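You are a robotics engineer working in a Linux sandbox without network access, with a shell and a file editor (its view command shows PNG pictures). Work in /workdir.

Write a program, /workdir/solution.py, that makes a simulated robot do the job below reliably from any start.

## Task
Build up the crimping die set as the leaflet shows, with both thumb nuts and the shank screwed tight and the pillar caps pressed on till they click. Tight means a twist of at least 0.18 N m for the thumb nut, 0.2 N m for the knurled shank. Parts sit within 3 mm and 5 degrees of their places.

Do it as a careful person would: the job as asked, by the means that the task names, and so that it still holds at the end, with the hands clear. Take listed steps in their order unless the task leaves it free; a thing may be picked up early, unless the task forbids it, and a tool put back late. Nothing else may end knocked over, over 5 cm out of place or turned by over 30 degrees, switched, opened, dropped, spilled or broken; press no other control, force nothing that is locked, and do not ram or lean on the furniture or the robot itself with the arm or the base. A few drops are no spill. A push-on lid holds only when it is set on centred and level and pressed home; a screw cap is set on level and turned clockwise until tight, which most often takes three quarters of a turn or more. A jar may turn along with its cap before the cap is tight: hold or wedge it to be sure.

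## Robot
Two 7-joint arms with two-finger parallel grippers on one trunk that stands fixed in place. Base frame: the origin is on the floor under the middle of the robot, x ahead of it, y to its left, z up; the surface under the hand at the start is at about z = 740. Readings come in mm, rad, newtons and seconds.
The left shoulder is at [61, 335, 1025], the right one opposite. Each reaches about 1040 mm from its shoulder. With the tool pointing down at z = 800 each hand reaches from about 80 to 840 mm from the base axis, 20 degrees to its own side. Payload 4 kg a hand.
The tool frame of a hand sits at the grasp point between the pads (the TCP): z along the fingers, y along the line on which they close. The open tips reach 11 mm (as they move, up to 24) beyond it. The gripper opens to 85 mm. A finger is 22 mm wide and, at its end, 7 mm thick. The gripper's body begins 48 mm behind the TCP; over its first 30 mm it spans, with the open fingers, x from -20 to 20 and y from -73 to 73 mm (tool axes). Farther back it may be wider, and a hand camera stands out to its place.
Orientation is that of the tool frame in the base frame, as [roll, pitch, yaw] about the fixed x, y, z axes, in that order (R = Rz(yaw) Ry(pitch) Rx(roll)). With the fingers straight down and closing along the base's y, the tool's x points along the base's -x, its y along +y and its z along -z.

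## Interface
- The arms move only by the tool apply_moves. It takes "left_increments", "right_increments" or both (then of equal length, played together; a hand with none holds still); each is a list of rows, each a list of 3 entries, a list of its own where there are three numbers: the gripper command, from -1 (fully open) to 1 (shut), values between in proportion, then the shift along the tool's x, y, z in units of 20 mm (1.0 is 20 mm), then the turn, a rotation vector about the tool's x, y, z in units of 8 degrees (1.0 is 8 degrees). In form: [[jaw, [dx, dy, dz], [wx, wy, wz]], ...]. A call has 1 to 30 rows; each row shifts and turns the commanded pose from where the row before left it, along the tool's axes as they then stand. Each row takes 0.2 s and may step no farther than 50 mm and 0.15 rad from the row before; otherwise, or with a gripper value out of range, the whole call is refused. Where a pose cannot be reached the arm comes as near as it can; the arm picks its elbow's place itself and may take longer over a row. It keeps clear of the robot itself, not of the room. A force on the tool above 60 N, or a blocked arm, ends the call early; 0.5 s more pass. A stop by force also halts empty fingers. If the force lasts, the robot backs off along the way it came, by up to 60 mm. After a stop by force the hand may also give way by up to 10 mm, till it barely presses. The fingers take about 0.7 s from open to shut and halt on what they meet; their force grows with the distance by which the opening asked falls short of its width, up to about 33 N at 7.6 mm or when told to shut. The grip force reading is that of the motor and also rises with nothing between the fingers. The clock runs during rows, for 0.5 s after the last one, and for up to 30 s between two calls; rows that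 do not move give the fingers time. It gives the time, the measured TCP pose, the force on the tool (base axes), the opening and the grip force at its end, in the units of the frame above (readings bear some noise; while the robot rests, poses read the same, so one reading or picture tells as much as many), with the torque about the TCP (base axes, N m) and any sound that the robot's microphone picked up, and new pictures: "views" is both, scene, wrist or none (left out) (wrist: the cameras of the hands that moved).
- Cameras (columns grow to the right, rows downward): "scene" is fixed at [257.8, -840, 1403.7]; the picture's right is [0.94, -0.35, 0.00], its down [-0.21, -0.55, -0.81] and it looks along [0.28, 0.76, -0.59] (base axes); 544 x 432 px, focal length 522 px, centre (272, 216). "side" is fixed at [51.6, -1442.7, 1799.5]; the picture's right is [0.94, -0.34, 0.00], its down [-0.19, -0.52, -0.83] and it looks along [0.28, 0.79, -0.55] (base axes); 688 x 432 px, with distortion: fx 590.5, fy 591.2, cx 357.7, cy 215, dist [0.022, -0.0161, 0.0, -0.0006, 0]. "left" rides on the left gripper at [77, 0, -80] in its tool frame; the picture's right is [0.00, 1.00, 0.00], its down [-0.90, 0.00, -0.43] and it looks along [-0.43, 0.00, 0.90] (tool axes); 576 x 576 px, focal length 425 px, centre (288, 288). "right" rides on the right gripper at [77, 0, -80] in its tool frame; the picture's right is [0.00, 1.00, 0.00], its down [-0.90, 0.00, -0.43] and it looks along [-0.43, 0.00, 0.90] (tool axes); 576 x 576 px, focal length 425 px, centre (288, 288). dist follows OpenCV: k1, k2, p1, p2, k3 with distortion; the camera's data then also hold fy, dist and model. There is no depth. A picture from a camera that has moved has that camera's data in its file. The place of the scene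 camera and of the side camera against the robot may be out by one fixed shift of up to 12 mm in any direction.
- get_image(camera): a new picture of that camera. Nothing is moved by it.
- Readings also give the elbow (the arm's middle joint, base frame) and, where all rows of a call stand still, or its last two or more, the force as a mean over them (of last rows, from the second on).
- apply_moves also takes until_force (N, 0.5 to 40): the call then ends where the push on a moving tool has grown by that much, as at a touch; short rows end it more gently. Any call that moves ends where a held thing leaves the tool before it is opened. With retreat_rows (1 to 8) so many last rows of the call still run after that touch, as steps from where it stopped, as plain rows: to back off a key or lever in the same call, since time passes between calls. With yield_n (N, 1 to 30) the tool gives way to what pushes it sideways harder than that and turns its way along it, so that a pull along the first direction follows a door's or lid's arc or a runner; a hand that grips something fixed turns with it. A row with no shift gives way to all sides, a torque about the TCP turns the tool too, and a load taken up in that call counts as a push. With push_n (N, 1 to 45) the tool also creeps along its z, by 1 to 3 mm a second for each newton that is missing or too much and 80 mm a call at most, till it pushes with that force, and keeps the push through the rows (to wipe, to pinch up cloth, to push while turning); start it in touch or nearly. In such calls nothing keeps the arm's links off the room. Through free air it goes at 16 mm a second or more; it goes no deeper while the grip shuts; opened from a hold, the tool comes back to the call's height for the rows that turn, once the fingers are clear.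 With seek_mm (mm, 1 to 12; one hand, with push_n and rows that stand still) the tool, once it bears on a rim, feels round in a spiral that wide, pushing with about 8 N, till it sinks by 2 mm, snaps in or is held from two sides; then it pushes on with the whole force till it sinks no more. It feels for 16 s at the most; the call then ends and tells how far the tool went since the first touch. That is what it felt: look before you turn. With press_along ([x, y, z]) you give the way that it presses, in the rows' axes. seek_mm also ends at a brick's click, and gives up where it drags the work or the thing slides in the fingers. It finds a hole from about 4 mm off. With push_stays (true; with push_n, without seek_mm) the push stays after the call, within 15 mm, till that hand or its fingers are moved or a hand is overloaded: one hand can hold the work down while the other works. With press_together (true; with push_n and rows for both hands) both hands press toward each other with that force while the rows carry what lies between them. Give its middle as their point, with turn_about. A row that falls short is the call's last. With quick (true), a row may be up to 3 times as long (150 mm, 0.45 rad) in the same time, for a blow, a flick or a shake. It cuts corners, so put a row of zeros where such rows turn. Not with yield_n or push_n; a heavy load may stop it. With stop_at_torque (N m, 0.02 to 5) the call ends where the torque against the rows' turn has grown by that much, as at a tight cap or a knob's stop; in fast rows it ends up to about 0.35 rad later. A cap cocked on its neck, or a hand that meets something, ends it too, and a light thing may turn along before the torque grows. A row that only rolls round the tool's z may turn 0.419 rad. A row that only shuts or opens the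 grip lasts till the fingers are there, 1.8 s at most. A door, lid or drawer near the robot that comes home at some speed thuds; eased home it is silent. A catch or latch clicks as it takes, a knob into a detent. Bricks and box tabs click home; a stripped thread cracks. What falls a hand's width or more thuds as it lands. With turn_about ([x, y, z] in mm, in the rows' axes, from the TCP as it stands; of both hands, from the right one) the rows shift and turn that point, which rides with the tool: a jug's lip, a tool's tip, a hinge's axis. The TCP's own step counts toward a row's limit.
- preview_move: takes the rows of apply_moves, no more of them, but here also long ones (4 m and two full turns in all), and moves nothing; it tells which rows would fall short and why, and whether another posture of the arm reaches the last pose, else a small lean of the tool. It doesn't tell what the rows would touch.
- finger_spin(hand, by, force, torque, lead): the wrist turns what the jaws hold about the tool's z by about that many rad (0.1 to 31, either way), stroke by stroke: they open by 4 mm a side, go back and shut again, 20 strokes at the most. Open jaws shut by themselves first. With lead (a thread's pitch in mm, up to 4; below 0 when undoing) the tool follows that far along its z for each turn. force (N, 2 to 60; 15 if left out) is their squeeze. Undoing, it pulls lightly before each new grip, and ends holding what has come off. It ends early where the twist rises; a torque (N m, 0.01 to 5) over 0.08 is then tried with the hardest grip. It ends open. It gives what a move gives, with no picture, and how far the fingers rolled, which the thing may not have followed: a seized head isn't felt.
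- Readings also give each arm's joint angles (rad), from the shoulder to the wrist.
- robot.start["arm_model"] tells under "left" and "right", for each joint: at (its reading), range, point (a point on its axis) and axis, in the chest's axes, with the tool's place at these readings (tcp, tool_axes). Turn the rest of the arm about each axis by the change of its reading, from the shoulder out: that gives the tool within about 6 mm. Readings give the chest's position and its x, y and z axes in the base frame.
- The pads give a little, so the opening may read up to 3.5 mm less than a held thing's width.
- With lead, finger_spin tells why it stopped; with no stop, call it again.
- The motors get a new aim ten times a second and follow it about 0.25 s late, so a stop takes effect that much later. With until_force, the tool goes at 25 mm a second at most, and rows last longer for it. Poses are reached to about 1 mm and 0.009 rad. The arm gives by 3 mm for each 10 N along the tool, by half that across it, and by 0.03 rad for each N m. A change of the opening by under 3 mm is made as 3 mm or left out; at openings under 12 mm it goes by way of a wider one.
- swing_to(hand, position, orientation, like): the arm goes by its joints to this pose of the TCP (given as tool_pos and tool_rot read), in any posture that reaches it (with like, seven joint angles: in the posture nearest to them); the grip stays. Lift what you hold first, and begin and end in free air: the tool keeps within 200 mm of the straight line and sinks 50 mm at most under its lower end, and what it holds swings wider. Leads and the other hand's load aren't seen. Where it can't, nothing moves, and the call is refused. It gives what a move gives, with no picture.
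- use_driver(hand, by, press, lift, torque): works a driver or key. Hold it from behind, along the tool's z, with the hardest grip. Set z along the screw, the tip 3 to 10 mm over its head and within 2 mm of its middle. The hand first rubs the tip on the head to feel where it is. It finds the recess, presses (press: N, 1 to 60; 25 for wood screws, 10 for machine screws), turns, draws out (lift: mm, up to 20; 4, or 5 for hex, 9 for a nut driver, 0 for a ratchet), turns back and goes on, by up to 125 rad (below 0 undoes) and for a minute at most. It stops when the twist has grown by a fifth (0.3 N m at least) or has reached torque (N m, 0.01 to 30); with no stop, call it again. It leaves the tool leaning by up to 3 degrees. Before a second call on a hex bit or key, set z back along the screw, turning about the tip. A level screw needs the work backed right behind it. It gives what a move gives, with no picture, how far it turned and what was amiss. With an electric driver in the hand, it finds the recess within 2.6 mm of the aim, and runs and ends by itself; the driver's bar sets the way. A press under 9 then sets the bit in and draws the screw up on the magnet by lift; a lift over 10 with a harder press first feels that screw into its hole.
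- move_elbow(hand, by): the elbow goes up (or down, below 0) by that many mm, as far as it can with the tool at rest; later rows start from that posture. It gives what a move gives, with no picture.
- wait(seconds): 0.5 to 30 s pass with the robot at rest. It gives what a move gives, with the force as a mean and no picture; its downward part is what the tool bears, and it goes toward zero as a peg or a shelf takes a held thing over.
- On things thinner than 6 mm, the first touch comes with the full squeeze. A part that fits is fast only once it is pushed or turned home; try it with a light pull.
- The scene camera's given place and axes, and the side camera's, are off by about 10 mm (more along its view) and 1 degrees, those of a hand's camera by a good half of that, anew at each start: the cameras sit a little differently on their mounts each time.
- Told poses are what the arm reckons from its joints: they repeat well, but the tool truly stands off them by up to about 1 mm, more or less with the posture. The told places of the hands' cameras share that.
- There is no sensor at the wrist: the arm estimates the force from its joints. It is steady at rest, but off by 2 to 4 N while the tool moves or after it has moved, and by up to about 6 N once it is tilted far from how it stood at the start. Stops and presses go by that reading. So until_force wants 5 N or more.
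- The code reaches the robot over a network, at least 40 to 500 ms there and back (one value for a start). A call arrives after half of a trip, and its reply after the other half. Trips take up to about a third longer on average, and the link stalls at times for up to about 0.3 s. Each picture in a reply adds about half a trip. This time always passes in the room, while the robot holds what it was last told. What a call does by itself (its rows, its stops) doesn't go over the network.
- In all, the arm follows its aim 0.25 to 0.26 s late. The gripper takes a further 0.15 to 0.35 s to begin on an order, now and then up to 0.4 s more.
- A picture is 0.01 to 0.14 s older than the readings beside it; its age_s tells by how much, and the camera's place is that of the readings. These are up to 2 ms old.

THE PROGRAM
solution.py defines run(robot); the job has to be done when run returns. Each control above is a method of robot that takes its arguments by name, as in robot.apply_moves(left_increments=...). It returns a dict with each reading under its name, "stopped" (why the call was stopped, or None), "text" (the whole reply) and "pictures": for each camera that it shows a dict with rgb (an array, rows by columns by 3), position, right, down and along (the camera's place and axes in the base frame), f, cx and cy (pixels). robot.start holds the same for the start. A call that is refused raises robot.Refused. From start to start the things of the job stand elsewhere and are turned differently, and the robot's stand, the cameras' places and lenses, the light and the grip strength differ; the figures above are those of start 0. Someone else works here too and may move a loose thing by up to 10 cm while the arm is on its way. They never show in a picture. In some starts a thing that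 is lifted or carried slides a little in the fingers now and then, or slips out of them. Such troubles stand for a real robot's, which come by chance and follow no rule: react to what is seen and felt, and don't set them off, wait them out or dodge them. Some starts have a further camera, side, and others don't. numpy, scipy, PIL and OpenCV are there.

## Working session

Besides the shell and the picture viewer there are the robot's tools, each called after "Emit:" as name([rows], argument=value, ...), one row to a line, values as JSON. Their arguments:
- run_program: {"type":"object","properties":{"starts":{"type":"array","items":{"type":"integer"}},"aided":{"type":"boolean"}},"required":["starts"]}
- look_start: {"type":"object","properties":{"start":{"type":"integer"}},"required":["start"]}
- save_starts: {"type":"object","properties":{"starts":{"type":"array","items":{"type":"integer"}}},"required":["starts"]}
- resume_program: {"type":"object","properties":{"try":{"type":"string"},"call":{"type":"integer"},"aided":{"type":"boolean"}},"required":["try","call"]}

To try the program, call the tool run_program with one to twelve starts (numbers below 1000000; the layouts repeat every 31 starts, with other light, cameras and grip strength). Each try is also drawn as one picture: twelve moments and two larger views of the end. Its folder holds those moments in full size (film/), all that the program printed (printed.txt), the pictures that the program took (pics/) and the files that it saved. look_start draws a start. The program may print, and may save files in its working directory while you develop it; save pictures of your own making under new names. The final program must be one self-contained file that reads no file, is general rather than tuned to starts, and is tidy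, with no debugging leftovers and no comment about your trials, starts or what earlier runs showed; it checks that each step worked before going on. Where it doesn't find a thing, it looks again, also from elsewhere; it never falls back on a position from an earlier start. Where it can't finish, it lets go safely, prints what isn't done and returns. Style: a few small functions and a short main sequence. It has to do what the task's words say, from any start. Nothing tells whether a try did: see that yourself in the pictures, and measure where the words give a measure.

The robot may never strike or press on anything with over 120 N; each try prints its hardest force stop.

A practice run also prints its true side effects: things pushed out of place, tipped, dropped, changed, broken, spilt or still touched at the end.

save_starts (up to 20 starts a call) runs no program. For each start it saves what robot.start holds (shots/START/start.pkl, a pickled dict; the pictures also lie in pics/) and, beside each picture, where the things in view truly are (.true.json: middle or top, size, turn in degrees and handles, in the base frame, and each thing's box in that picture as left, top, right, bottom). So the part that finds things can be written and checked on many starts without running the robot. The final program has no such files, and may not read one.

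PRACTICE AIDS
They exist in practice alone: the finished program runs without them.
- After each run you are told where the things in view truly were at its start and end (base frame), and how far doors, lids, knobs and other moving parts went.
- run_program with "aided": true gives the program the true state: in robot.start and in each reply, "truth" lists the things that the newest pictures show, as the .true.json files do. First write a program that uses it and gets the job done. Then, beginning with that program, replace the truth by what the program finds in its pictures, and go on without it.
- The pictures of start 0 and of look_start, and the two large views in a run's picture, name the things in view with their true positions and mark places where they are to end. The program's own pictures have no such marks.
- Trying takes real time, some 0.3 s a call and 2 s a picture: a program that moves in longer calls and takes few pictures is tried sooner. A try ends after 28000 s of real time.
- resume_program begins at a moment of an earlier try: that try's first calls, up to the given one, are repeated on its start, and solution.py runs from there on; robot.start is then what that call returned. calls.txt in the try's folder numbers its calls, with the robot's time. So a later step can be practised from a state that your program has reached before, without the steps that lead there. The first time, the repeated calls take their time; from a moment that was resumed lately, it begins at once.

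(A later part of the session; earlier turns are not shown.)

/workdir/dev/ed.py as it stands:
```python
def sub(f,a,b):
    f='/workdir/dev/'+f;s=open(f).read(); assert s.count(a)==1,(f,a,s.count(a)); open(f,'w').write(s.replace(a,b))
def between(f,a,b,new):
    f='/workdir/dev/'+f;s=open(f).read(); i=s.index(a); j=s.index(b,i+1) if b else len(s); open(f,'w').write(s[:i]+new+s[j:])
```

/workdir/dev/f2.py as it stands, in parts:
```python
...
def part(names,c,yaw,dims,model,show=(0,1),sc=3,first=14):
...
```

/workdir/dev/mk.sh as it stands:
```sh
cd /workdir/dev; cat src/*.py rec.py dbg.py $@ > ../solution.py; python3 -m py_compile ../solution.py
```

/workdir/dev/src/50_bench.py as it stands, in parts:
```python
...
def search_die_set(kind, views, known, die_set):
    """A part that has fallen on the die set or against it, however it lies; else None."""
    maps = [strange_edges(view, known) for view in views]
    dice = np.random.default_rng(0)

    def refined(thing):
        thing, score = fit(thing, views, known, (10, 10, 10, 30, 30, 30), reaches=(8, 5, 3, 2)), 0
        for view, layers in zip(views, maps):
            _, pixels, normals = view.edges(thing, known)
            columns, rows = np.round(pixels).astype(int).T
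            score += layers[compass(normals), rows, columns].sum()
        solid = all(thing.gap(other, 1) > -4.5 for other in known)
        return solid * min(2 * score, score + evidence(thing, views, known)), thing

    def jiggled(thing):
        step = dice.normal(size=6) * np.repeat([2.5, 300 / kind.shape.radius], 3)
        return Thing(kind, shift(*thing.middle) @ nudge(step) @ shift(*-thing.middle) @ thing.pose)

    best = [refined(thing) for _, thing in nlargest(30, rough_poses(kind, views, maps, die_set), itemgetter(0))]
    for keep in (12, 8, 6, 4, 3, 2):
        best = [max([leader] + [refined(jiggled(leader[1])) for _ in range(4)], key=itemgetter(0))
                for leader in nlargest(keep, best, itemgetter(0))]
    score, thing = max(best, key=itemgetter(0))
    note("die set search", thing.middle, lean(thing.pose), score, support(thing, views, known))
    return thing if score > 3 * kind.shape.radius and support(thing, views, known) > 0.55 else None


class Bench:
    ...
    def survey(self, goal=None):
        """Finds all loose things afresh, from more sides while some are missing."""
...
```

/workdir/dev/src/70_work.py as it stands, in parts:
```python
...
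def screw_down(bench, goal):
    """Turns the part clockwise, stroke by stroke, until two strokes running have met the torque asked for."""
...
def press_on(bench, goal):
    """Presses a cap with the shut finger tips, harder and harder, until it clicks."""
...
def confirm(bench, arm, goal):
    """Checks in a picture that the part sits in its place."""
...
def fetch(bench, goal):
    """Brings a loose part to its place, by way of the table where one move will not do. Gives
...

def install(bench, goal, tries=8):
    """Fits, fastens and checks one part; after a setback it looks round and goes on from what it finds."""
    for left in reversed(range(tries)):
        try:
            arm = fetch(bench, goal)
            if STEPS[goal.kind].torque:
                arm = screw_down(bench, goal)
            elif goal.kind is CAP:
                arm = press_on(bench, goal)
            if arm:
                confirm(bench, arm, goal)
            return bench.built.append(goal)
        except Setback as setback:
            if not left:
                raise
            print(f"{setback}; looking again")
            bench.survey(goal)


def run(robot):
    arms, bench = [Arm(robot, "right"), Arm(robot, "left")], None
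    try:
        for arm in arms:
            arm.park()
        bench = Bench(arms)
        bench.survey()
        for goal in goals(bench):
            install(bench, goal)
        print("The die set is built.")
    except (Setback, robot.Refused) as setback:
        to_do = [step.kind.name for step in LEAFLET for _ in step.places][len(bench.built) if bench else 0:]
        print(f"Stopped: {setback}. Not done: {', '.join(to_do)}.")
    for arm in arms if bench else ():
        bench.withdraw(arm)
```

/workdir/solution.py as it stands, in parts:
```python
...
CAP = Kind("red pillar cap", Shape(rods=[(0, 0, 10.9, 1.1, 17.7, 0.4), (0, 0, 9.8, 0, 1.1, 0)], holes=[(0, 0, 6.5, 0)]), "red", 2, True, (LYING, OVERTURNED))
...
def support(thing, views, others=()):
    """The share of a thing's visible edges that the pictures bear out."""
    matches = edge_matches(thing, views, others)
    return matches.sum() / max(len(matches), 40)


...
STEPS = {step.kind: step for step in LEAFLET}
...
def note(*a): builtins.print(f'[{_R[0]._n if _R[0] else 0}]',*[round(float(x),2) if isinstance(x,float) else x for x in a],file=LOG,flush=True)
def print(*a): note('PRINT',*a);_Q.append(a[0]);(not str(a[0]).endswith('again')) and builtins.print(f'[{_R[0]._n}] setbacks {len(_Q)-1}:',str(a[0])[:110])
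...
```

View /workdir/start0/pics/000_scene.png

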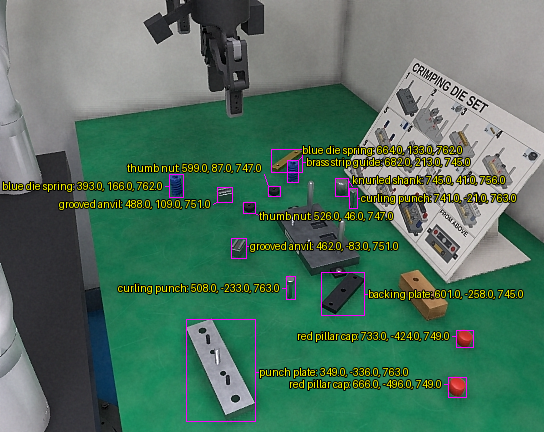

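```bash
cd /workdir && ls . runs* tries* 2>/dev/null | head -80; cat dev/th.py dev/ed.py dev/lg.sh dev/tp.py dev/load.py; df -h /workdir | tail -1
```

```text
.:
__pycache__
dev
pics
runs
shots
solution.py
start0

runs:
003_start0
004_start0
005_start0
006_start0
006_start18
006_start23
007_start13
007_start16
007_start18
007_start19
007_start2
007_start23
007_start25
007_start26
007_start29
007_start3
007_start7
007_start9
008_start0
009_start0
010_start0
011_start0
012_start0
013_start0
014_start1
014_start2
014_start3
014_start4
014_start5
014_start6
015_start2
016_start18
016_start4
017_start1
017_start10
017_start11
017_start12
017_start14
017_start15
017_start17
017_start20
017_start3
017_start5
017_start6
017_start8
018_start11
019_start0
019_start13
019_start16
019_start19
019_start2
019_start21
019_start7
019_start9
from load import *
K={k.name:k for k in (SHOE,STAND,BOARD,FOOT,*PARTS)}
def states(D):
    out=[]
    with open(D+'/states.pkl','rb') as f:
        while True:
            try: out.append(pickle.load(f))
            except EOFError: return out
def things(st,*keys): return [Thing(K[n],p) for k in keys for n,p in st[k]]
def view_at(V,call): return max((v for v in V if v.call<=call),key=lambda v:v.call)
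class FakeRobot:
    Refused=Exception
    def __init__(s,start): s.start=start
def bench_at(D,call):
    R0=pickle.load(open(D+'/rec.pkl','rb'))[2];st=max((s for s in states(D) if s['n']<=call),key=lambda s:s['n'])
    b=Bench.__new__(Bench);b.arms=[Arm(FakeRobot(R0),n) for n in('right','left')]
    for a in b.arms: a.mount_error=st['mount'][a.side];a.aim=a.rest;a.can_follow=lambda legs:True
    b.shoe=things(st,'shoe')[0];b.floor=b.shoe.pose[2,3];b.built=things(st,'built');b.loose=things(st,'loose');b.leaflet=things(st,'leaflet')
    return b
def brief(t): return f"{t.kind.name.split()[-1] if 'plate' not in t.kind.name else t.kind.name[:4]+'P'}{t.middle.round().astype(int).tolist()}"+(f'L{lean(t.pose):.0f}' if lean(t.pose)>3 else '')
sol.note=lambda *a:None
def why(bench,arm,thing,hold,opening,others):
    tool=thing.pose@hold
    if not arm.reaches(tool): return f'reach {norm(arm.stretch(tool)):.0f}/{arm.twist(tool):.0f}'
    up=bench.raised(tool,Thing(thing.kind,inv(hold)))
    if not arm.reaches(up): return f'reachup {norm(arm.stretch(up)):.0f}'
    if hand(tool,opening).bottom<bench.floor+1: return 'floor'
    g,o=min(((hand(tool,opening).gap(o),o.kind.name) for o in others))
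    return f'{o.split()[-1]} {g:.1f}' if g<1 else 'OK'
def table(b,step,part,thing,sunk=0):
    for arm in b.arms:
      for tw in thing.twins()[::2 if thing.kind.round else 1]:
        row=[]
        for tilt in (-40,-20,-10,0,10,20,30,40):
            axes=DOWN@turn('y',tilt);hold=deepest_hold(step,axes,[(tw.pose,sunk)])
            row.append('nohold' if hold is None else why(b,arm,tw,hold,width_between_pads(part.kind,axes)+7,b.things(but=part)))
        print(arm.side,round(heading(tw.pose)),' | '.join(row))
def show(items,cols=3,sc=0.75):
    ims=[];C={}
    for D,call in items:
        if D not in C: C[D]=run_views('../runs/'+D)
        v=view_at(C[D],call);ims.append(label(draw(v,[],sc),f'{D} {v.call}'))
    mont(ims,cols)
def sub(f,a,b):
    f='/workdir/dev/'+f;s=open(f).read(); assert s.count(a)==1,(f,a,s.count(a)); open(f,'w').write(s.replace(a,b))
def between(f,a,b,new):
    f='/workdir/dev/'+f;s=open(f).read(); i=s.index(a); j=s.index(b,i+1) if b else len(s); open(f,'w').write(s[:i]+new+s[j:])
# lg.sh run lo hi [width]
awk -F'[][]' -v lo=$2 -v hi=$3 '$2>=lo && $2<=hi' /workdir/runs/$1/log.txt | sed 's/  */ /g' | cut -c1-${4:-170}
from th import *
# dry-run the planner through whole builds
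def dry(D):
    b=bench_at(D,150);b.built=[];b.loose=things(states(D)[0],'loose');out=[];T=time.process_time()
    try:
      for goal in goals(b):
        for _ in range(8):
            m=next_move(b,goal);b.loose.remove(m.part)
            if not m.fits or m.cost>18: out.append(f"{'FIT' if m.fits else 'STAGE'} {brief(m.part)} {m.arm.side[0]} t{180-lean(m.hold):.0f} c{m.cost:.0f}"+('' if m.fits else f'@{len(b.built)}'))
            if m.fits: break
            b.loose.append(m.end)
        else: raise Setback('loop')
        b.built.append(goal)
    except Setback as e: out.append('FAIL '+str(e))
    print(D[8:],round(time.process_time()-T),'s',' | '.join(out),flush=True)
if __name__=='__main__':
    from multiprocessing import Pool
    Pool(2).map(dry,sorted(glob.glob('../runs/'+sys.argv[1])),1)
import glob,pickle,json,time,sys,os
from mont import mont,gam
_src=''.join(open(f).read() for f in sorted(glob.glob('/workdir/dev/src/*.py')))
open('/workdir/dev/sol.py','w').write(_src)
import sol
from sol import *
np.set_printoptions(precision=2,suppress=True,linewidth=200,legacy='1.25')
class FakeArm:
    def __init__(s,pose,opening=85,err=None): s.pose=pose;s.opening=opening;s.mount_error=np.eye(4) if err is None else err
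def tool_of(d,n): return frame(d[n+'_tool_pos'],Rotation.from_euler('xyz',d[n+'_tool_rot']))
def yaw_of(T): return np.degrees(np.arctan2(T[1,0],T[0,0]))
def draw(v,things,sc=1,crop=None,others=(),g=0.7,raw=False,col=(255,255,0)):
    im=cv2.resize(gam(v.rgb,g),None,fx=sc,fy=sc,interpolation=cv2.INTER_CUBIC);N=im.shape[0]
    for t in things:
        uv=v.project(placed(t.pose,t.shape.rims[:,:3])) if raw else v.edges(t,others)[1]
        q=np.round((uv+.5)*sc-.5).astype(int);q=q[(q>=0).all(1)&(q<N).all(1)];im[q[:,1],q[:,0]]=col
    if crop:
        c=np.clip((v.project(things[0].middle)*sc).astype(int),crop//2,N-crop//2);im=im[c[1]-crop//2:c[1]+crop//2,c[0]-crop//2:c[0]+crop//2]
    return np.ascontiguousarray(im[::-1,::-1])
def label(im,t):
    cv2.putText(im,t,(4,16),cv2.FONT_HERSHEY_SIMPLEX,0.5,(255,255,255),1,cv2.LINE_AA);return im
def records(D):
    out=[]
    with open(D+'/rec.pkl','rb') as f:
        while True:
            try: out.append(pickle.load(f))
            except EOFError: break
    files=sorted((f for f in glob.glob(D+'/pics/*.png') if not os.path.basename(f).startswith('000_')),key=lambda f:(int(os.path.basename(f).split('_')[0]),f))
    i=0
    for name,k,r in out:
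        for c,p in sorted((r.get('pictures') or {}).items()):
            if name=='start': p['file']=f'{D}/pics/000_{c}.png'
            else: p['file']=files[i] if i<len(files) else None;i+=1
    return out
def rgb(p): return dict(p,rgb=cv2.imread(p['file'])[...,::-1].copy())
def run_views(D,cal=True):
    R=records(D);arms={n:FakeArm(None) for n in('left','right')};V=[]
    if cal and os.path.exists(D+'/cal.pkl'):
        for n,c in pickle.load(open(D+'/cal.pkl','rb')).items(): arms[n].mount_error=c[0]
    for j,(name,k,r) in enumerate(R):
        for n,a in arms.items():
            a.side=n
            if n+'_tool_pos' in r: a.pose=tool_of(r,n);a.opening=r[n+'_width']
        if name=='get_image' and k['camera'] in arms:
            v=View(arms[k['camera']],rgb(r['pictures'][k['camera']]));v.call=j;V.append(v)
    return V
/dev/vda        252G  4.4G   77G   6% /
```

```bash
cd /workdir/dev && python3 - <<'E'
from ed import *
between('src/70_work.py','def install(','def run(','''def install(bench, goal):
    """Fits, fastens and checks one part. After a setback it looks round and goes on from what it
    finds, until the same thing has gone wrong four times."""
    setbacks = []
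    while goal not in bench.built:
        try:
            arm = fetch(bench, goal)
            if STEPS[goal.kind].torque:
                arm = screw_down(bench, goal)
            elif goal.kind is CAP:
                arm = press_on(bench, goal)
            if arm:
                confirm(bench, arm, goal)
            bench.built.append(goal)
        except Setback as setback:
            setbacks.append(str(setback))
            if setbacks.count(str(setback)) == 4:
                raise
            print(f"{setback}; looking again")
            bench.survey(goal)


''')
sub('src/50_bench.py','support(thing, views, known) > 0.55 else None','support(thing, views, known) > 0.45 else None')
E
sh mk.sh; cat > fin.sh <<'E'
cd /workdir/dev; cat src/*.py | grep -v '^ *note(' | grep -v 'if near_end: note(' | python3 -c "
import sys; s=sys.stdin.read().rstrip()+'\n'; assert 'note(' not in s; open('../solution.py','w').write(s)"; python3 -m py_compile ../solution.py; wc ../solution.py
E
```

```text
(no output)
```

Emit:
run_program(starts=[34,37,39,41,42,48,22,54,24,56,57,27])

```text
start 34: the program ran to its end; ended at 1492 s after 842 calls; force stops 0; side effects: none; picture: runs/020_start34/film.png
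truly, at the start (base frame, mm): brass strip guide middle [529.0, 15.0, 745.0], turned 97.0 degrees; punch plate middle [403.0, 159.0, 763.0], turned 106.0 degrees; backing plate middle [588.0, -148.0, 745.0], turned -11.0 degrees; grooved anvil middle [554.0, 302.0, 751.0], turned -145.0 degrees; blue die spring middle [520.0, 106.0, 762.0], turned -109.0 degrees; curling punch middle [752.0, -155.0, 763.0], turned 40.0 degrees; grooved anvil middle [831.0, 410.0, 751.0], turned 75.0 degrees; blue die spring middle [708.0, 218.0, 762.0], turned -170.0 degrees; curling punch middle [673.0, 156.0, 763.0], turned -156.0 degrees; thumb nut middle [551.0, 245.0, 747.0], turned -60.0 degrees; red pillar cap middle [594.0, -71.0, 749.0], turned 45.0 degrees; thumb nut middle [730.0, 391.0, 747.0], turned -47.0 degrees; red pillar cap middle [432.0, -52.0, 749.0], turned 134.0 degrees; knurled shank middle [615.0, 253.0, 756.0], turned -150.0 degrees
truly, at the end (base frame, mm): brass strip guide middle [586.0, 100.0, 765.0], turned 90.0 degrees; punch plate middle [635.0, 101.0, 828.0], turned 90.0 degrees; backing plate middle [636.0, 101.0, 834.0], turned -90.0 degrees; grooved anvil middle [635.0, 122.0, 763.0], turned 90.0 degrees; blue die spring middle [635.0, 171.0, 782.0], turned -82.0 degrees; curling punch middle [635.0, 79.0, 806.0], turned 115.0 degrees; grooved anvil middle [635.0, 78.0, 763.0], turned 90.0 degrees; blue die spring middle [636.0, 31.0, 782.0], turned 172.0 degrees; curling punch middle [635.0, 123.0, 806.0], turned -54.0 degrees; thumb nut middle [585.0, 140.0, 777.0], turned -69.0 degrees; red pillar cap middle [635.0, 30.0, 832.0], turned 0.0 degrees; thumb nut middle [585.0, 60.0, 777.0], turned -99.0 degrees; red pillar cap middle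 [635.0, 170.0, 833.0], turned 88.0 degrees; knurled shank middle [635.0, 101.0, 855.0], turned -156.0 degrees
[840] setbacks 0: The die set is built.

start 37: the program ran to its end; ended at 1992 s after 969 calls; force stops 0; side effects: none; picture: runs/020_start37/film.png
truly, at the start (base frame, mm): brass strip guide middle [709.0, 317.0, 745.0], turned -4.0 degrees; punch plate middle [383.0, -258.0, 763.0], turned -163.0 degrees; backing plate middle [696.0, -433.0, 745.0], turned -151.0 degrees; grooved anvil middle [652.0, 218.0, 751.0], turned 167.0 degrees; blue die spring middle [741.0, 41.0, 762.0], turned -178.0 degrees; curling punch middle [476.0, -116.0, 763.0], turned -64.0 degrees; grooved anvil middle [676.0, 391.0, 751.0], turned 119.0 degrees; blue die spring middle [342.0, 373.0, 762.0], turned 78.0 degrees; curling punch middle [526.0, -372.0, 763.0], turned 117.0 degrees; thumb nut middle [449.0, 241.0, 747.0], turned -67.0 degrees; red pillar cap middle [520.0, 29.0, 749.0], turned 129.0 degrees; thumb nut middle [540.0, 196.0, 747.0], turned -124.0 degrees; red pillar cap middle [712.0, -41.0, 749.0], turned 40.0 degrees; knurled shank middle [407.0, 183.0, 756.0], turned -120.0 degrees
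truly, at the end (base frame, mm): brass strip guide middle [585.0, 0.0, 765.0], turned -90.0 degrees; punch plate middle [635.0, -1.0, 828.0], turned 90.0 degrees; backing plate middle [636.0, 0.0, 834.0], turned -90.0 degrees; grooved anvil middle [635.0, 22.0, 763.0], turned 92.0 degrees; blue die spring middle [635.0, -71.0, 782.0], turned 172.0 degrees; curling punch middle [635.0, 21.0, 806.0], turned 86.0 degrees; grooved anvil middle [635.0, -22.0, 763.0], turned -91.0 degrees; blue die spring middle [636.0, 70.0, 782.0], turned 37.0 degrees; curling punch middle [635.0, -23.0, 806.0], turned 43.0 degrees; thumb nut middle [585.0, -40.0, 777.0], turned -109.0 degrees; red pillar cap middle [635.0, 70.0, 832.0], turned 83.0 degrees; thumb nut middle [585.0, 40.0, 777.0], turned -141.0 degrees; red pillar cap middle [635.0, -70.0, 832.0], turned 115.0 degrees; knurled shank middle [635.0, -1.0, 855.0], turned -177.0 degrees
[967] setbacks 2: The die set is built.

start 39: the program ran to its end; ended at 2647 s after 1452 calls; force stops 0; side effects: none; picture: runs/020_start39/film.png
truly, at the start (base frame, mm): brass strip guide middle [723.0, 275.0, 745.0], turned -86.0 degrees; punch plate middle [788.0, -324.0, 763.0], turned 165.0 degrees; backing plate middle [403.0, 25.0, 745.0], turned -41.0 degrees; grooved anvil middle [542.0, 420.0, 751.0], turned 152.0 degrees; blue die spring middle [737.0, 66.0, 762.0], turned -146.0 degrees; curling punch middle [656.0, -104.0, 763.0], turned -1.0 degrees; grooved anvil middle [535.0, 234.0, 751.0], turned 72.0 degrees; blue die spring middle [529.0, 334.0, 762.0], turned -10.0 degrees; curling punch middle [653.0, -218.0, 763.0], turned -112.0 degrees; thumb nut middle [621.0, 261.0, 747.0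], turned 124.0 degrees; red pillar cap middle [716.0, 3.0, 749.0], turned 139.0 degrees; thumb nut middle [611.0, 366.0, 747.0], turned 108.0 degrees; red pillar cap middle [549.0, -129.0, 749.0], turned -103.0 degrees; knurled shank middle [734.0, 152.0, 756.0], turned -110.0 degrees
truly, at the end (base frame, mm): brass strip guide middle [586.0, 50.0, 765.0], turned -90.0 degrees; punch plate middle [635.0, 49.0, 828.0], turned -90.0 degrees; backing plate middle [636.0, 49.0, 834.0], turned -90.0 degrees; grooved anvil middle [634.0, 28.0, 763.0], turned -90.0 degrees; blue die spring middle [636.0, 119.0, 782.0], turned -143.0 degrees; curling punch middle [636.0, 72.0, 806.0], turned 44.0 degrees; grooved anvil middle [636.0, 71.0, 763.0], turned -90.0 degrees; blue die spring middle [636.0, -20.0, 782.0], turned -114.0 degrees; curling punch middle [635.0, 27.0, 806.0], turned -172.0 degrees; thumb nut middle [585.0, 10.0, 777.0], turned 52.0 degrees; red pillar cap middle [635.0, -20.0, 832.0], turned -147.0 degrees; thumb nut middle [585.0, 90.0, 777.0], turned 95.0 degrees; red pillar cap middle [635.0, 120.0, 832.0], turned -148.0 degrees; knurled shank middle [635.0, 49.0, 855.0], turned -142.0 degrees
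[1450] setbacks 5: The die set is built.

start 41: the program ran to its end; ended at 1828 s after 883 calls; force stops 0; side effects: none; picture: runs/020_start41/film.png
truly, at the start (base frame, mm): brass strip guide middle [630.0, 100.0, 745.0], turned 86.0 degrees; punch plate middle [650.0, -466.0, 763.0], turned 137.0 degrees; backing plate middle [566.0, -244.0, 745.0], turned 112.0 degrees; grooved anvil middle [785.0, 229.0, 751.0], turned 172.0 degrees; blue die spring middle [806.0, 307.0, 762.0], turned -12.0 degrees; curling punch middle [686.0, -299.0, 763.0], turned -80.0 degrees; grooved anvil middle [443.0, -46.0, 751.0], turned -104.0 degrees; blue die spring middle [835.0, 93.0, 762.0], turned 132.0 degrees; curling punch middle [609.0, -111.0, 763.0], turned -158.0 degrees; thumb nut middle [529.0, 164.0, 747.0], turned -119.0 degrees; red pillar cap middle [628.0, -253.0, 749.0], turned 91.0 degrees; thumb nut middle [563.0, -1.0, 747.0], turned -14.0 degrees; red pillar cap middle [552.0, -341.0, 749.0], turned 139.0 degrees; knurled shank middle [686.0, 252.0, 756.0], turned 27.0 degrees
truly, at the end (base frame, mm): brass strip guide middle [636.0, -100.0, 765.0], turned 90.0 degrees; punch plate middle [685.0, -100.0, 828.0], turned -90.0 degrees; backing plate middle [686.0, -100.0, 834.0], turned -90.0 degrees; grooved anvil middle [685.0, -122.0, 763.0], turned 88.0 degrees; blue die spring middle [684.0, -31.0, 782.0], turned -55.0 degrees; curling punch middle [685.0, -122.0, 806.0], turned -156.0 degrees; grooved anvil middle [686.0, -78.0, 763.0], turned 90.0 degrees; blue die spring middle [685.0, -171.0, 782.0], turned 102.0 degrees; curling punch middle [686.0, -78.0, 806.0], turned -159.0 degrees; thumb nut middle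 [635.0, -140.0, 777.0], turned -171.0 degrees; red pillar cap middle [685.0, -170.0, 832.0], turned 165.0 degrees; thumb nut middle [635.0, -60.0, 777.0], turned -27.0 degrees; red pillar cap middle [685.0, -30.0, 832.0], turned -132.0 degrees; knurled shank middle [685.0, -100.0, 855.0], turned -28.0 degrees
[881] setbacks 0: The die set is built.

start 42: the program ran to its end; ended at 2037 s after 1154 calls; force stops 0; side effects: none; picture: runs/020_start42/film.png
truly, at the start (base frame, mm): brass strip guide middle [532.0, 197.0, 745.0], turned 12.0 degrees; punch plate middle [694.0, -500.0, 763.0], turned -35.0 degrees; backing plate middle [371.0, -144.0, 745.0], turned -130.0 degrees; grooved anvil middle [689.0, 246.0, 751.0], turned -70.0 degrees; blue die spring middle [652.0, 119.0, 762.0], turned 152.0 degrees; curling punch middle [612.0, -353.0, 763.0], turned -16.0 degrees; grooved anvil middle [716.0, -44.0, 751.0], turned -79.0 degrees; blue die spring middle [621.0, 177.0, 762.0], turned -85.0 degrees; curling punch middle [597.0, -216.0, 763.0], turned -47.0 degrees; thumb nut middle [693.0, 61.0, 747.0], turned -77.0 degrees; red pillar cap middle [668.0, -212.0, 749.0], turned -164.0 degrees; thumb nut middle [545.0, 145.0, 747.0], turned 100.0 degrees; red pillar cap middle [662.0, -273.0, 749.0], turned 31.0 degrees; knurled shank middle [589.0, 302.0, 756.0], turned -163.0 degrees; crimping die set leaflet middle [861.0, 0.0, 873.0], turned -88.0 degrees
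truly, at the end (base frame, mm): brass strip guide middle [586.0, -50.0, 765.0], turned -90.0 degrees; punch plate middle [635.0, -50.0, 828.0], turned 90.0 degrees; backing plate middle [635.0, -49.0, 834.0], turned -90.0 degrees; grooved anvil middle [636.0, -28.0, 763.0], turned -90.0 degrees; blue die spring middle [634.0, -121.0, 782.0], turned 112.0 degrees; curling punch middle [635.0, -28.0, 806.0], turned 87.0 degrees; grooved anvil middle [635.0, -72.0, 763.0], turned -89.0 degrees; blue die spring middle [634.0, 20.0, 782.0], turned -97.0 degrees; curling punch middle [635.0, -72.0, 806.0], turned -138.0 degrees; thumb nut middle [585.0, -90.0, 777.0], turned -81.0 degrees; red pillar cap middle [635.0, -120.0, 832.0], turned -44.0 degrees; thumb nut middle [585.0, -10.0, 777.0], turned 94.0 degrees; red pillar cap middle [635.0, 20.0, 832.0], turned 120.0 degrees; knurled shank middle [635.0, -50.0, 855.0], turned 139.0 degrees
[1152] setbacks 2: The die set is built.

start 48: the program ran to its end; ended at 1716 s after 956 calls; force stops 0; side effects: none; picture: runs/020_start48/film.png
truly, at the start (base frame, mm): brass strip guide middle [770.0, -125.0, 745.0], turned 80.0 degrees; punch plate middle [425.0, -252.0, 763.0], turned -87.0 degrees; backing plate middle [785.0, -396.0, 745.0], turned 85.0 degrees; grooved anvil middle [709.0, 271.0, 751.0], turned -74.0 degrees; blue die spring middle [722.0, 4.0, 762.0], turned -13.0 degrees; curling punch middle [713.0, -130.0, 763.0], turned 92.0 degrees; grooved anvil middle [414.0, 53.0, 751.0], turned -178.0 degrees; blue die spring middle [514.0, 136.0, 762.0], turned 44.0 degrees; curling punch middle [437.0, -137.0, 763.0], turned -66.0 degrees; thumb nut middle [576.0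, 113.0, 747.0], turned 60.0 degrees; red pillar cap middle [531.0, -429.0, 749.0], turned -100.0 degrees; thumb nut middle [514.0, 412.0, 747.0], turned 77.0 degrees; red pillar cap middle [638.0, -275.0, 749.0], turned 63.0 degrees; knurled shank middle [577.0, 231.0, 756.0], turned -81.0 degrees
truly, at the end (base frame, mm): brass strip guide middle [586.0, -50.0, 765.0], turned 90.0 degrees; punch plate middle [635.0, -49.0, 828.0], turned -90.0 degrees; backing plate middle [636.0, -49.0, 834.0], turned -90.0 degrees; grooved anvil middle [635.0, -72.0, 763.0], turned 90.0 degrees; blue die spring middle [636.0, -120.0, 782.0], turned -27.0 degrees; curling punch middle [636.0, -27.0, 806.0], turned 162.0 degrees; grooved anvil middle [636.0, -27.0, 763.0], turned 90.0 degrees; blue die spring middle [635.0, 20.0, 782.0], turned 38.0 degrees; thumb nut middle [585.0, -90.0, 777.0], turned 31.0 degrees; red pillar cap middle [635.0, 20.0, 832.0], turned 9.0 degrees; thumb nut middle [585.0, -10.0, 777.0], turned 52.0 degrees; red pillar cap middle [635.0, -120.0, 832.0], turned 152.0 degrees; knurled shank middle [635.0, -49.0, 855.0], turned -108.0 degrees
[954] setbacks 1: The die set is built.

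start 22: the program ran to its end; ended at 1738 s after 897 calls; force stops 0; side effects: none; picture: runs/020_start22/film.png
truly, at the start (base frame, mm): brass strip guide middle [426.0, -28.0, 745.0], turned 55.0 degrees; punch plate middle [670.0, -469.0, 763.0], turned -15.0 degrees; backing plate middle [742.0, -87.0, 745.0], turned 43.0 degrees; grooved anvil middle [626.0, 95.0, 751.0], turned 46.0 degrees; blue die spring middle [537.0, 86.0, 762.0], turned 46.0 degrees; curling punch middle [484.0, -185.0, 763.0], turned -17.0 degrees; grooved anvil middle [715.0, 32.0, 751.0], turned -21.0 degrees; blue die spring middle [516.0, -65.0, 762.0], turned -151.0 degrees; curling punch middle [599.0, -377.0, 763.0], turned 51.0 degrees; thumb nut middle [481.0, 133.0, 747.0], turned 144.0 degrees; red pillar cap middle [492.0, -341.0, 749.0], turned -46.0 degrees; thumb nut middle [515.0, 330.0, 747.0], turned -135.0 degrees; red pillar cap middle [667.0, -379.0, 749.0], turned 170.0 degrees; knurled shank middle [403.0, 351.0, 756.0], turned 167.0 degrees
truly, at the end (base frame, mm): brass strip guide middle [586.0, -50.0, 765.0], turned 90.0 degrees; punch plate middle [635.0, -50.0, 828.0], turned 90.0 degrees; backing plate middle [634.0, -49.0, 834.0], turned 90.0 degrees; grooved anvil middle [635.0, -28.0, 763.0], turned -89.0 degrees; blue die spring middle [636.0, 20.0, 782.0], turned 36.0 degrees; curling punch middle [635.0, -27.0, 806.0], turned 73.0 degrees; grooved anvil middle [636.0, -73.0, 763.0], turned 90.0 degrees; blue die spring middle [636.0, -120.0, 782.0], turned -166.0 degrees; curling punch middle [634.0, -71.0, 806.0], turned -24.0 degrees; thumb nut middle [585.0, -10.0, 777.0], turned 144.0 degrees; red pillar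 cap middle [635.0, 20.0, 832.0], turned 44.0 degrees; thumb nut middle [585.0, -90.0, 777.0], turned 118.0 degrees; red pillar cap middle [635.0, -120.0, 832.0], turned -100.0 degrees; knurled shank middle [635.0, -50.0, 855.0], turned 106.0 degrees
[895] setbacks 1: The die set is built.

start 54: the program ran to its end; ended at 794 s after 371 calls; force stops 0; side effects: none; picture: runs/020_start54/film.png
truly, at the start (base frame, mm): brass strip guide middle [778.0, -2.0, 745.0], turned -84.0 degrees; punch plate middle [726.0, -527.0, 763.0], turned -30.0 degrees; backing plate middle [586.0, -265.0, 745.0], turned -44.0 degrees; grooved anvil middle [653.0, 163.0, 751.0], turned -156.0 degrees; blue die spring middle [755.0, -208.0, 762.0], turned -8.0 degrees; curling punch middle [588.0, -446.0, 763.0], turned 46.0 degrees; grooved anvil middle [481.0, 110.0, 751.0], turned -44.0 degrees; blue die spring middle [628.0, 354.0, 762.0], turned 147.0 degrees; curling punch middle [677.0, -308.0, 763.0], turned -37.0 degrees; thumb nut middle [525.0, -16.0, 747.0], turned -174.0 degrees; red pillar cap middle [722.0, -275.0, 749.0], turned 76.0 degrees; thumb nut middle [746.0, 162.0, 747.0], turned 178.0 degrees; red pillar cap middle [482.0, -93.0, 749.0], turned -173.0 degrees; knurled shank middle [620.0, 250.0, 756.0], turned 60.0 degrees
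truly, at the end (base frame, mm): brass strip guide middle [759.0, -3.0, 750.0], turned -84.0 degrees; punch plate middle [726.0, -527.0, 763.0], turned -30.0 degrees; backing plate middle [586.0, -265.0, 745.0], turned -44.0 degrees; grooved anvil middle [685.0, -122.0, 763.0], turned -90.0 degrees; blue die spring middle [755.0, -208.0, 762.0], turned -8.0 degrees; curling punch middle [588.0, -446.0, 763.0], turned 46.0 degrees; grooved anvil middle [685.0, -78.0, 763.0], turned -90.0 degrees; blue die spring middle [628.0, 354.0, 762.0], turned 147.0 degrees; curling punch middle [677.0, -308.0, 763.0], turned -37.0 degrees; thumb nut middle [525.0, -16.0, 747.0], turned -174.0 degrees; red pillar cap middle [722.0, -275.0, 749.0], turned 76.0 degrees; thumb nut middle [746.0, 162.0, 747.0], turned 178.0 degrees; red pillar cap middle [482.0, -93.0, 749.0], turned -173.0 degrees; knurled shank middle [620.0, 250.0, 756.0], turned 60.0 degrees
[371] setbacks 4: Stopped: no brass strip guide can be taken where it lies. Not done: brass strip guide, thumb nut, thumb nut, b

start 24: the program ran to its end; ended at 2252 s after 1120 calls; force stops 0; side effects: none; picture: runs/020_start24/film.png
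truly, at the start (base frame, mm): brass strip guide middle [455.0, 214.0, 745.0], turned 31.0 degrees; punch plate middle [521.0, -30.0, 763.0], turned 90.0 degrees; backing plate middle [465.0, -248.0, 745.0], turned -38.0 degrees; grooved anvil middle [664.0, 119.0, 751.0], turned 80.0 degrees; blue die spring middle [752.0, 72.0, 762.0], turned -107.0 degrees; curling punch middle [653.0, -361.0, 763.0], turned 9.0 degrees; grooved anvil middle [863.0, 169.0, 751.0], turned 160.0 degrees; blue die spring middle [677.0, 53.0, 762.0], turned -47.0 degrees; curling punch middle [767.0, -133.0, 763.0], turned 152.0 degrees; thumb nut middle [450.0, 115.0, 747.0], turned 112.0 degrees; red pillar cap middle [667.0, -315.0, 749.0], turned 56.0 degrees; thumb nut middle [595.0, 397.0, 747.0], turned 107.0 degrees; red pillar cap middle [520.0, -356.0, 749.0], turned 58.0 degrees; knurled shank middle [690.0, 219.0, 756.0], turned -23.0 degrees
truly, at the end (base frame, mm): brass strip guide middle [586.0, -100.0, 765.0], turned 90.0 degrees; punch plate middle [635.0, -100.0, 828.0], turned 90.0 degrees; backing plate middle [634.0, -99.0, 834.0], turned 90.0 degrees; grooved anvil middle [635.0, -78.0, 763.0], turned 90.0 degrees; blue die spring middle [636.0, -170.0, 782.0], turned -137.0 degrees; curling punch middle [636.0, -77.0, 806.0], turned 113.0 degrees; grooved anvil middle [635.0, -122.0, 763.0], turned 89.0 degrees; blue die spring middle [635.0, -30.0, 782.0], turned -53.0 degrees; curling punch middle [635.0, -121.0, 806.0], turned 47.0 degrees; thumb nut middle [585.0, -60.0, 777.0], turned 91.0 degrees; red pillar cap middle [635.0, -30.0, 832.0], turned 146.0 degrees; thumb nut middle [585.0, -140.0, 777.0], turned 49.0 degrees; red pillar cap middle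 [635.0, -170.0, 832.0], turned 148.0 degrees; knurled shank middle [635.0, -99.0, 855.0], turned -59.0 degrees
[1118] setbacks 3: The die set is built.

start 56: the program ran to its end; ended at 1603 s after 885 calls; force stops 0; side effects: none; picture: runs/020_start56/film.png
truly, at the start (base frame, mm): brass strip guide middle [707.0, 121.0, 745.0], turned -94.0 degrees; punch plate middle [490.0, -25.0, 763.0], turned -68.0 degrees; backing plate middle [601.0, -82.0, 745.0], turned -107.0 degrees; grooved anvil middle [760.0, 192.0, 751.0], turned -15.0 degrees; blue die spring middle [646.0, 454.0, 762.0], turned 37.0 degrees; curling punch middle [748.0, -102.0, 763.0], turned 52.0 degrees; grooved anvil middle [513.0, 136.0, 751.0], turned 120.0 degrees; blue die spring middle [571.0, 310.0, 762.0], turned -35.0 degrees; curling punch middle [620.0, -196.0, 763.0], turned 148.0 degrees; thumb nut middle [491.0, 407.0, 747.0], turned -143.0 degrees; red pillar cap middle [526.0, -156.0, 749.0], turned -81.0 degrees; thumb nut middle [472.0, 204.0, 747.0], turned 76.0 degrees; red pillar cap middle [830.0, -230.0, 749.0], turned 123.0 degrees; knurled shank middle [514.0, 537.0, 756.0], turned -107.0 degrees
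truly, at the end (base frame, mm): brass strip guide middle [586.0, 150.0, 765.0], turned -90.0 degrees; punch plate middle [635.0, 151.0, 828.0], turned -90.0 degrees; backing plate middle [636.0, 150.0, 834.0], turned -90.0 degrees; grooved anvil middle [635.0, 128.0, 763.0], turned 90.0 degrees; blue die spring middle [635.0, 80.0, 782.0], turned -8.0 degrees; curling punch middle [635.0, 128.0, 806.0], turned 126.0 degrees; grooved anvil middle [635.0, 173.0, 763.0], turned 90.0 degrees; blue die spring middle [635.0, 221.0, 782.0], turned -50.0 degrees; curling punch middle [636.0, 173.0, 806.0], turned -74.0 degrees; thumb nut middle [585.0, 110.0, 777.0], turned 142.0 degrees; red pillar cap middle [635.0, 220.0, 832.0], turned -126.0 degrees; thumb nut middle [585.0, 190.0, 777.0], turned 59.0 degrees; red pillar cap middle [635.0, 80.0, 832.0], turned -148.0 degrees; knurled shank middle [635.0, 150.0, 855.0], turned 169.0 degrees
[883] setbacks 1: The die set is built.

start 57: the program ran to its end; ended at 1866 s after 1017 calls; force stops 0; side effects: none; picture: runs/020_start57/film.png
truly, at the start (base frame, mm): brass strip guide middle [416.0, 483.0, 745.0], turned 158.0 degrees; punch plate middle [426.0, -144.0, 763.0], turned -20.0 degrees; backing plate middle [804.0, -54.0, 745.0], turned -58.0 degrees; grooved anvil middle [772.0, 155.0, 751.0], turned 142.0 degrees; blue die spring middle [518.0, 362.0, 762.0], turned -98.0 degrees; curling punch middle [487.0, 9.0, 763.0], turned 37.0 degrees; grooved anvil middle [521.0, 148.0, 751.0], turned 41.0 degrees; blue die spring middle [648.0, 268.0, 762.0], turned -136.0 degrees; curling punch middle [765.0, -255.0, 763.0], turned 69.0 degrees; thumb nut middle [733.0, 277.0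, 747.0], turned -76.0 degrees; red pillar cap middle [567.0, -58.0, 749.0], turned -114.0 degrees; thumb nut middle [810.0, 341.0, 747.0], turned 169.0 degrees; red pillar cap middle [707.0, -94.0, 749.0], turned -58.0 degrees; knurled shank middle [539.0, 237.0, 756.0], turned 78.0 degrees
truly, at the end (base frame, mm): brass strip guide middle [636.0, 50.0, 765.0], turned 90.0 degrees; punch plate middle [685.0, 50.0, 828.0], turned -90.0 degrees; backing plate middle [684.0, 50.0, 834.0], turned 90.0 degrees; grooved anvil middle [686.0, 28.0, 763.0], turned -90.0 degrees; blue die spring middle [686.0, 120.0, 782.0], turned -114.0 degrees; curling punch middle [685.0, 72.0, 806.0], turned 171.0 degrees; grooved anvil middle [685.0, 72.0, 763.0], turned -89.0 degrees; blue die spring middle [686.0, -20.0, 782.0], turned -166.0 degrees; curling punch middle [685.0, 27.0, 806.0], turned 143.0 degrees; thumb nut middle [635.0, 90.0, 777.0], turned -87.0 degrees; red pillar cap middle [685.0, 120.0, 832.0], turned -175.0 degrees; thumb nut middle [635.0, 10.0, 777.0], turned 120.0 degrees; red pillar cap middle [685.0, -20.0, 832.0], turned -43.0 degrees; knurled shank middle [685.0, 50.0, 855.0], turned 41.0 degrees
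[1015] setbacks 2: The die set is built.

start 27: the program ran to its end; ended at 1778 s after 985 calls; force stops 0; side effects: none; picture: runs/020_start27/film.png
truly, at the start (base frame, mm): brass strip guide middle [668.0, 281.0, 745.0], turned -154.0 degrees; punch plate middle [542.0, -239.0, 763.0], turned 104.0 degrees; backing plate middle [491.0, -76.0, 745.0], turned 92.0 degrees; grooved anvil middle [822.0, 343.0, 751.0], turned -57.0 degrees; blue die spring middle [733.0, -155.0, 762.0], turned -161.0 degrees; curling punch middle [766.0, -212.0, 763.0], turned -121.0 degrees; grooved anvil middle [695.0, 90.0, 751.0], turned -129.0 degrees; blue die spring middle [411.0, 49.0, 762.0], turned 112.0 degrees; curling punch middle [549.0, -365.0, 763.0], turned 108.0 degrees; thumb nut middle [557.0, 119.0, 747.0], turned 169.0 degrees; red pillar cap middle [838.0, -453.0, 749.0], turned 90.0 degrees; thumb nut middle [713.0, 399.0, 747.0], turned -118.0 degrees; red pillar cap middle [618.0, -213.0, 749.0], turned -37.0 degrees; knurled shank middle [507.0, 263.0, 756.0], turned 67.0 degrees; crimping die set leaflet middle [923.0, 38.0, 873.0], turned -91.0 degrees
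truly, at the end (base frame, mm): brass strip guide middle [586.0, -51.0, 765.0], turned 90.0 degrees; punch plate middle [635.0, -51.0, 828.0], turned -90.0 degrees; backing plate middle [634.0, -50.0, 834.0], turned 90.0 degrees; grooved anvil middle [635.0, -72.0, 763.0], turned -88.0 degrees; blue die spring middle [636.0, -120.0, 782.0], turned -161.0 degrees; curling punch middle [635.0, -72.0, 806.0], turned 133.0 degrees; grooved anvil middle [636.0, -28.0, 763.0], turned 90.0 degrees; blue die spring middle [635.0, 19.0, 782.0], turned 126.0 degrees; curling punch middle [635.0, -28.0, 806.0], turned -148.0 degrees; thumb nut middle [585.0, -10.0, 777.0], turned 149.0 degrees; red pillar cap middle [635.0, -120.0, 832.0], turned 14.0 degrees; thumb nut middle [585.0, -90.0, 777.0], turned -176.0 degrees; red pillar cap middle [635.0, 20.0, 832.0], turned 25.0 degrees; knurled shank middle [635.0, -50.0, 855.0], turned 25.0 degrees
[983] setbacks 2: The die set is built.
```

```bash
cd /workdir/runs; for d in 020_*; do echo "== $d"; grep -E 'PRINT|STAGE|FALLEN|die set search|sought|SLID' $d/log.txt | sed 's/  */ /g' | cut -c1-150; done
```

```text
== 020_start22
[185] PRINT the thumb nut is not where it was expected; looking again
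[895] PRINT The die set is built.
== 020_start24
[141] PRINT the grooved anvil is not where it was expected; looking again
[209] == MOVE anvil[902, 203, 751] -> anvil[380, 0, 751] STAGE left tilt 25 twist -16 -92 spare 14 cost 14 cpu 1
[244] PRINT a part slipped out of the right hand; looking again
[310] == MOVE anvil[390, 18, 750]L90 -> anvil[380, -120, 751] STAGE left tilt 45 twist -101 -72 spare 14 cost 18 cpu 0
[371] PRINT a part slipped out of the right hand; looking again
[440] SLID
[815] SLID
[1118] PRINT The die set is built.
== 020_start27
[175] PRINT the fingers did not close on the thumb nut; looking again
[674] PRINT a part slipped out of the right hand; looking again
[983] PRINT The die set is built.
== 020_start34
[112] == MOVE anvil[831, 411, 751] -> anvil[380, -160, 751] STAGE left tilt 15 twist -23 -4 spare 14 cost 10 cpu 1
[840] PRINT The die set is built.
== 020_start37
[136] PRINT a part slipped out of the left hand; looking again
[230] PRINT a part slipped out of the left hand; looking again
[967] PRINT The die set is built.
== 020_start39
[89] PRINT the grooved anvil is not where it was expected; looking again
[238] SLID
[664] PRINT the thumb nut would not come tight; looking again
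[706] FALLEN thumb nut
[873] PRINT a part slipped out of the left hand; looking again
[958] == MOVE spring[571, 282, 752]L90 -> spring[380, -160, 763] STAGE left tilt 45 twist 76 80 spare 14 cost 18 cpu 2
[971] PRINT a part slipped out of the left hand; looking again
[1030] == MOVE spring[570, 287, 752]L90 -> spring[380, -160, 763] STAGE left tilt 45 twist 76 80 spare 14 cost 18 cpu 2
[1122] PRINT a part slipped out of the right hand; looking again
[1450] PRINT The die set is built.
== 020_start41
[153] == MOVE punch[609, -111, 763] -> punch[420, 0, 763] STAGE right tilt 0 twist 68 -13 spare 14 cost 6 cpu 2
[881] PRINT The die set is built.
== 020_start42
[334] PRINT the thumb nut is not where it was expected; looking again
[909] PRINT the knurled shank would not come tight; looking again
[949] FALLEN knurled shank
[1152] PRINT The die set is built.
== 020_start48
[128] SLID
[141] == MOVE punch[713, -129, 763] -> punch[420, 0, 763] STAGE right tilt 0 twist -2 -13 spare 14 cost 6 cpu 1
[176] PRINT a part slipped out of the right hand; looking again
[707] == MOVE backP[785, -395, 745] -> backP[420, 0, 745] STAGE right tilt 6 twist -89 -9 spare 14 cost 16 cpu 1
[954] PRINT The die set is built.
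== 020_start54
[151] PRINT a part slipped out of the left hand; looking again
[209] PRINT no brass strip guide can be taken where it lies; looking again
[263] PRINT no brass strip guide can be taken where it lies; looking again
[317] PRINT no brass strip guide can be taken where it lies; looking again
[371] PRINT Stopped: no brass strip guide can be taken where it lies. Not done: brass strip guide, thumb nut, thumb nut, blue die spring, blue die spr
== 020_start56
[630] PRINT the knurled shank is not where it was expected; looking again
[883] PRINT The die set is built.
== 020_start57
[126] PRINT a part slipped out of the left hand; looking again
[181] FALLEN grooved anvil
[195] die set search [691.18 31.17 771.21] 0.57 931.01 0.81
[198] == MOVE anvil[691, 31, 771] -> anvil[380, 120, 751] STAGE left tilt 0 twist 110 3 spare 14 cost 7 cpu 0
[210] SLID
[239] SLID
[568] == MOVE backP[805, -54, 745] -> backP[380, 120, 745] STAGE left tilt 30 twist 143 2 spare 14 cost 15 cpu 2
[652] PRINT the punch plate is not where it was expected; looking again
[1015] PRINT The die set is built.
```

```bash
cd /workdir/dev; sh lg.sh 020_start54 150 300 220
```

```text
[151] PRINT a part slipped out of the left hand; looking again
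[163] miss 1.85 0.34
[170] miss 1.35 0.32
[207] close looks [757.71 -1.74 749.99] 4
[209] SURVEY 32 s cap[721, -274, 749] backP[585, -264, 745] punch[588, -445, 763] puncP[725, -525, 763] stand[771, -319, 755] punch[677, -307, 763] spring[753, -207, 763] cap[482, -93, 749] nut[524, -16, 748] nut[746, 16
[209] PRINT no brass strip guide can be taken where it lies; looking again
[261] close looks [757.68 -1.87 749.99] 4
[263] SURVEY 32 s cap[721, -274, 749] backP[585, -264, 745] punch[588, -445, 763] puncP[725, -526, 763] stand[771, -319, 755] punch[677, -307, 763] spring[754, -207, 763] cap[482, -93, 749] nut[524, -16, 748] shank[619, 
[263] PRINT no brass strip guide can be taken where it lies; looking again
```

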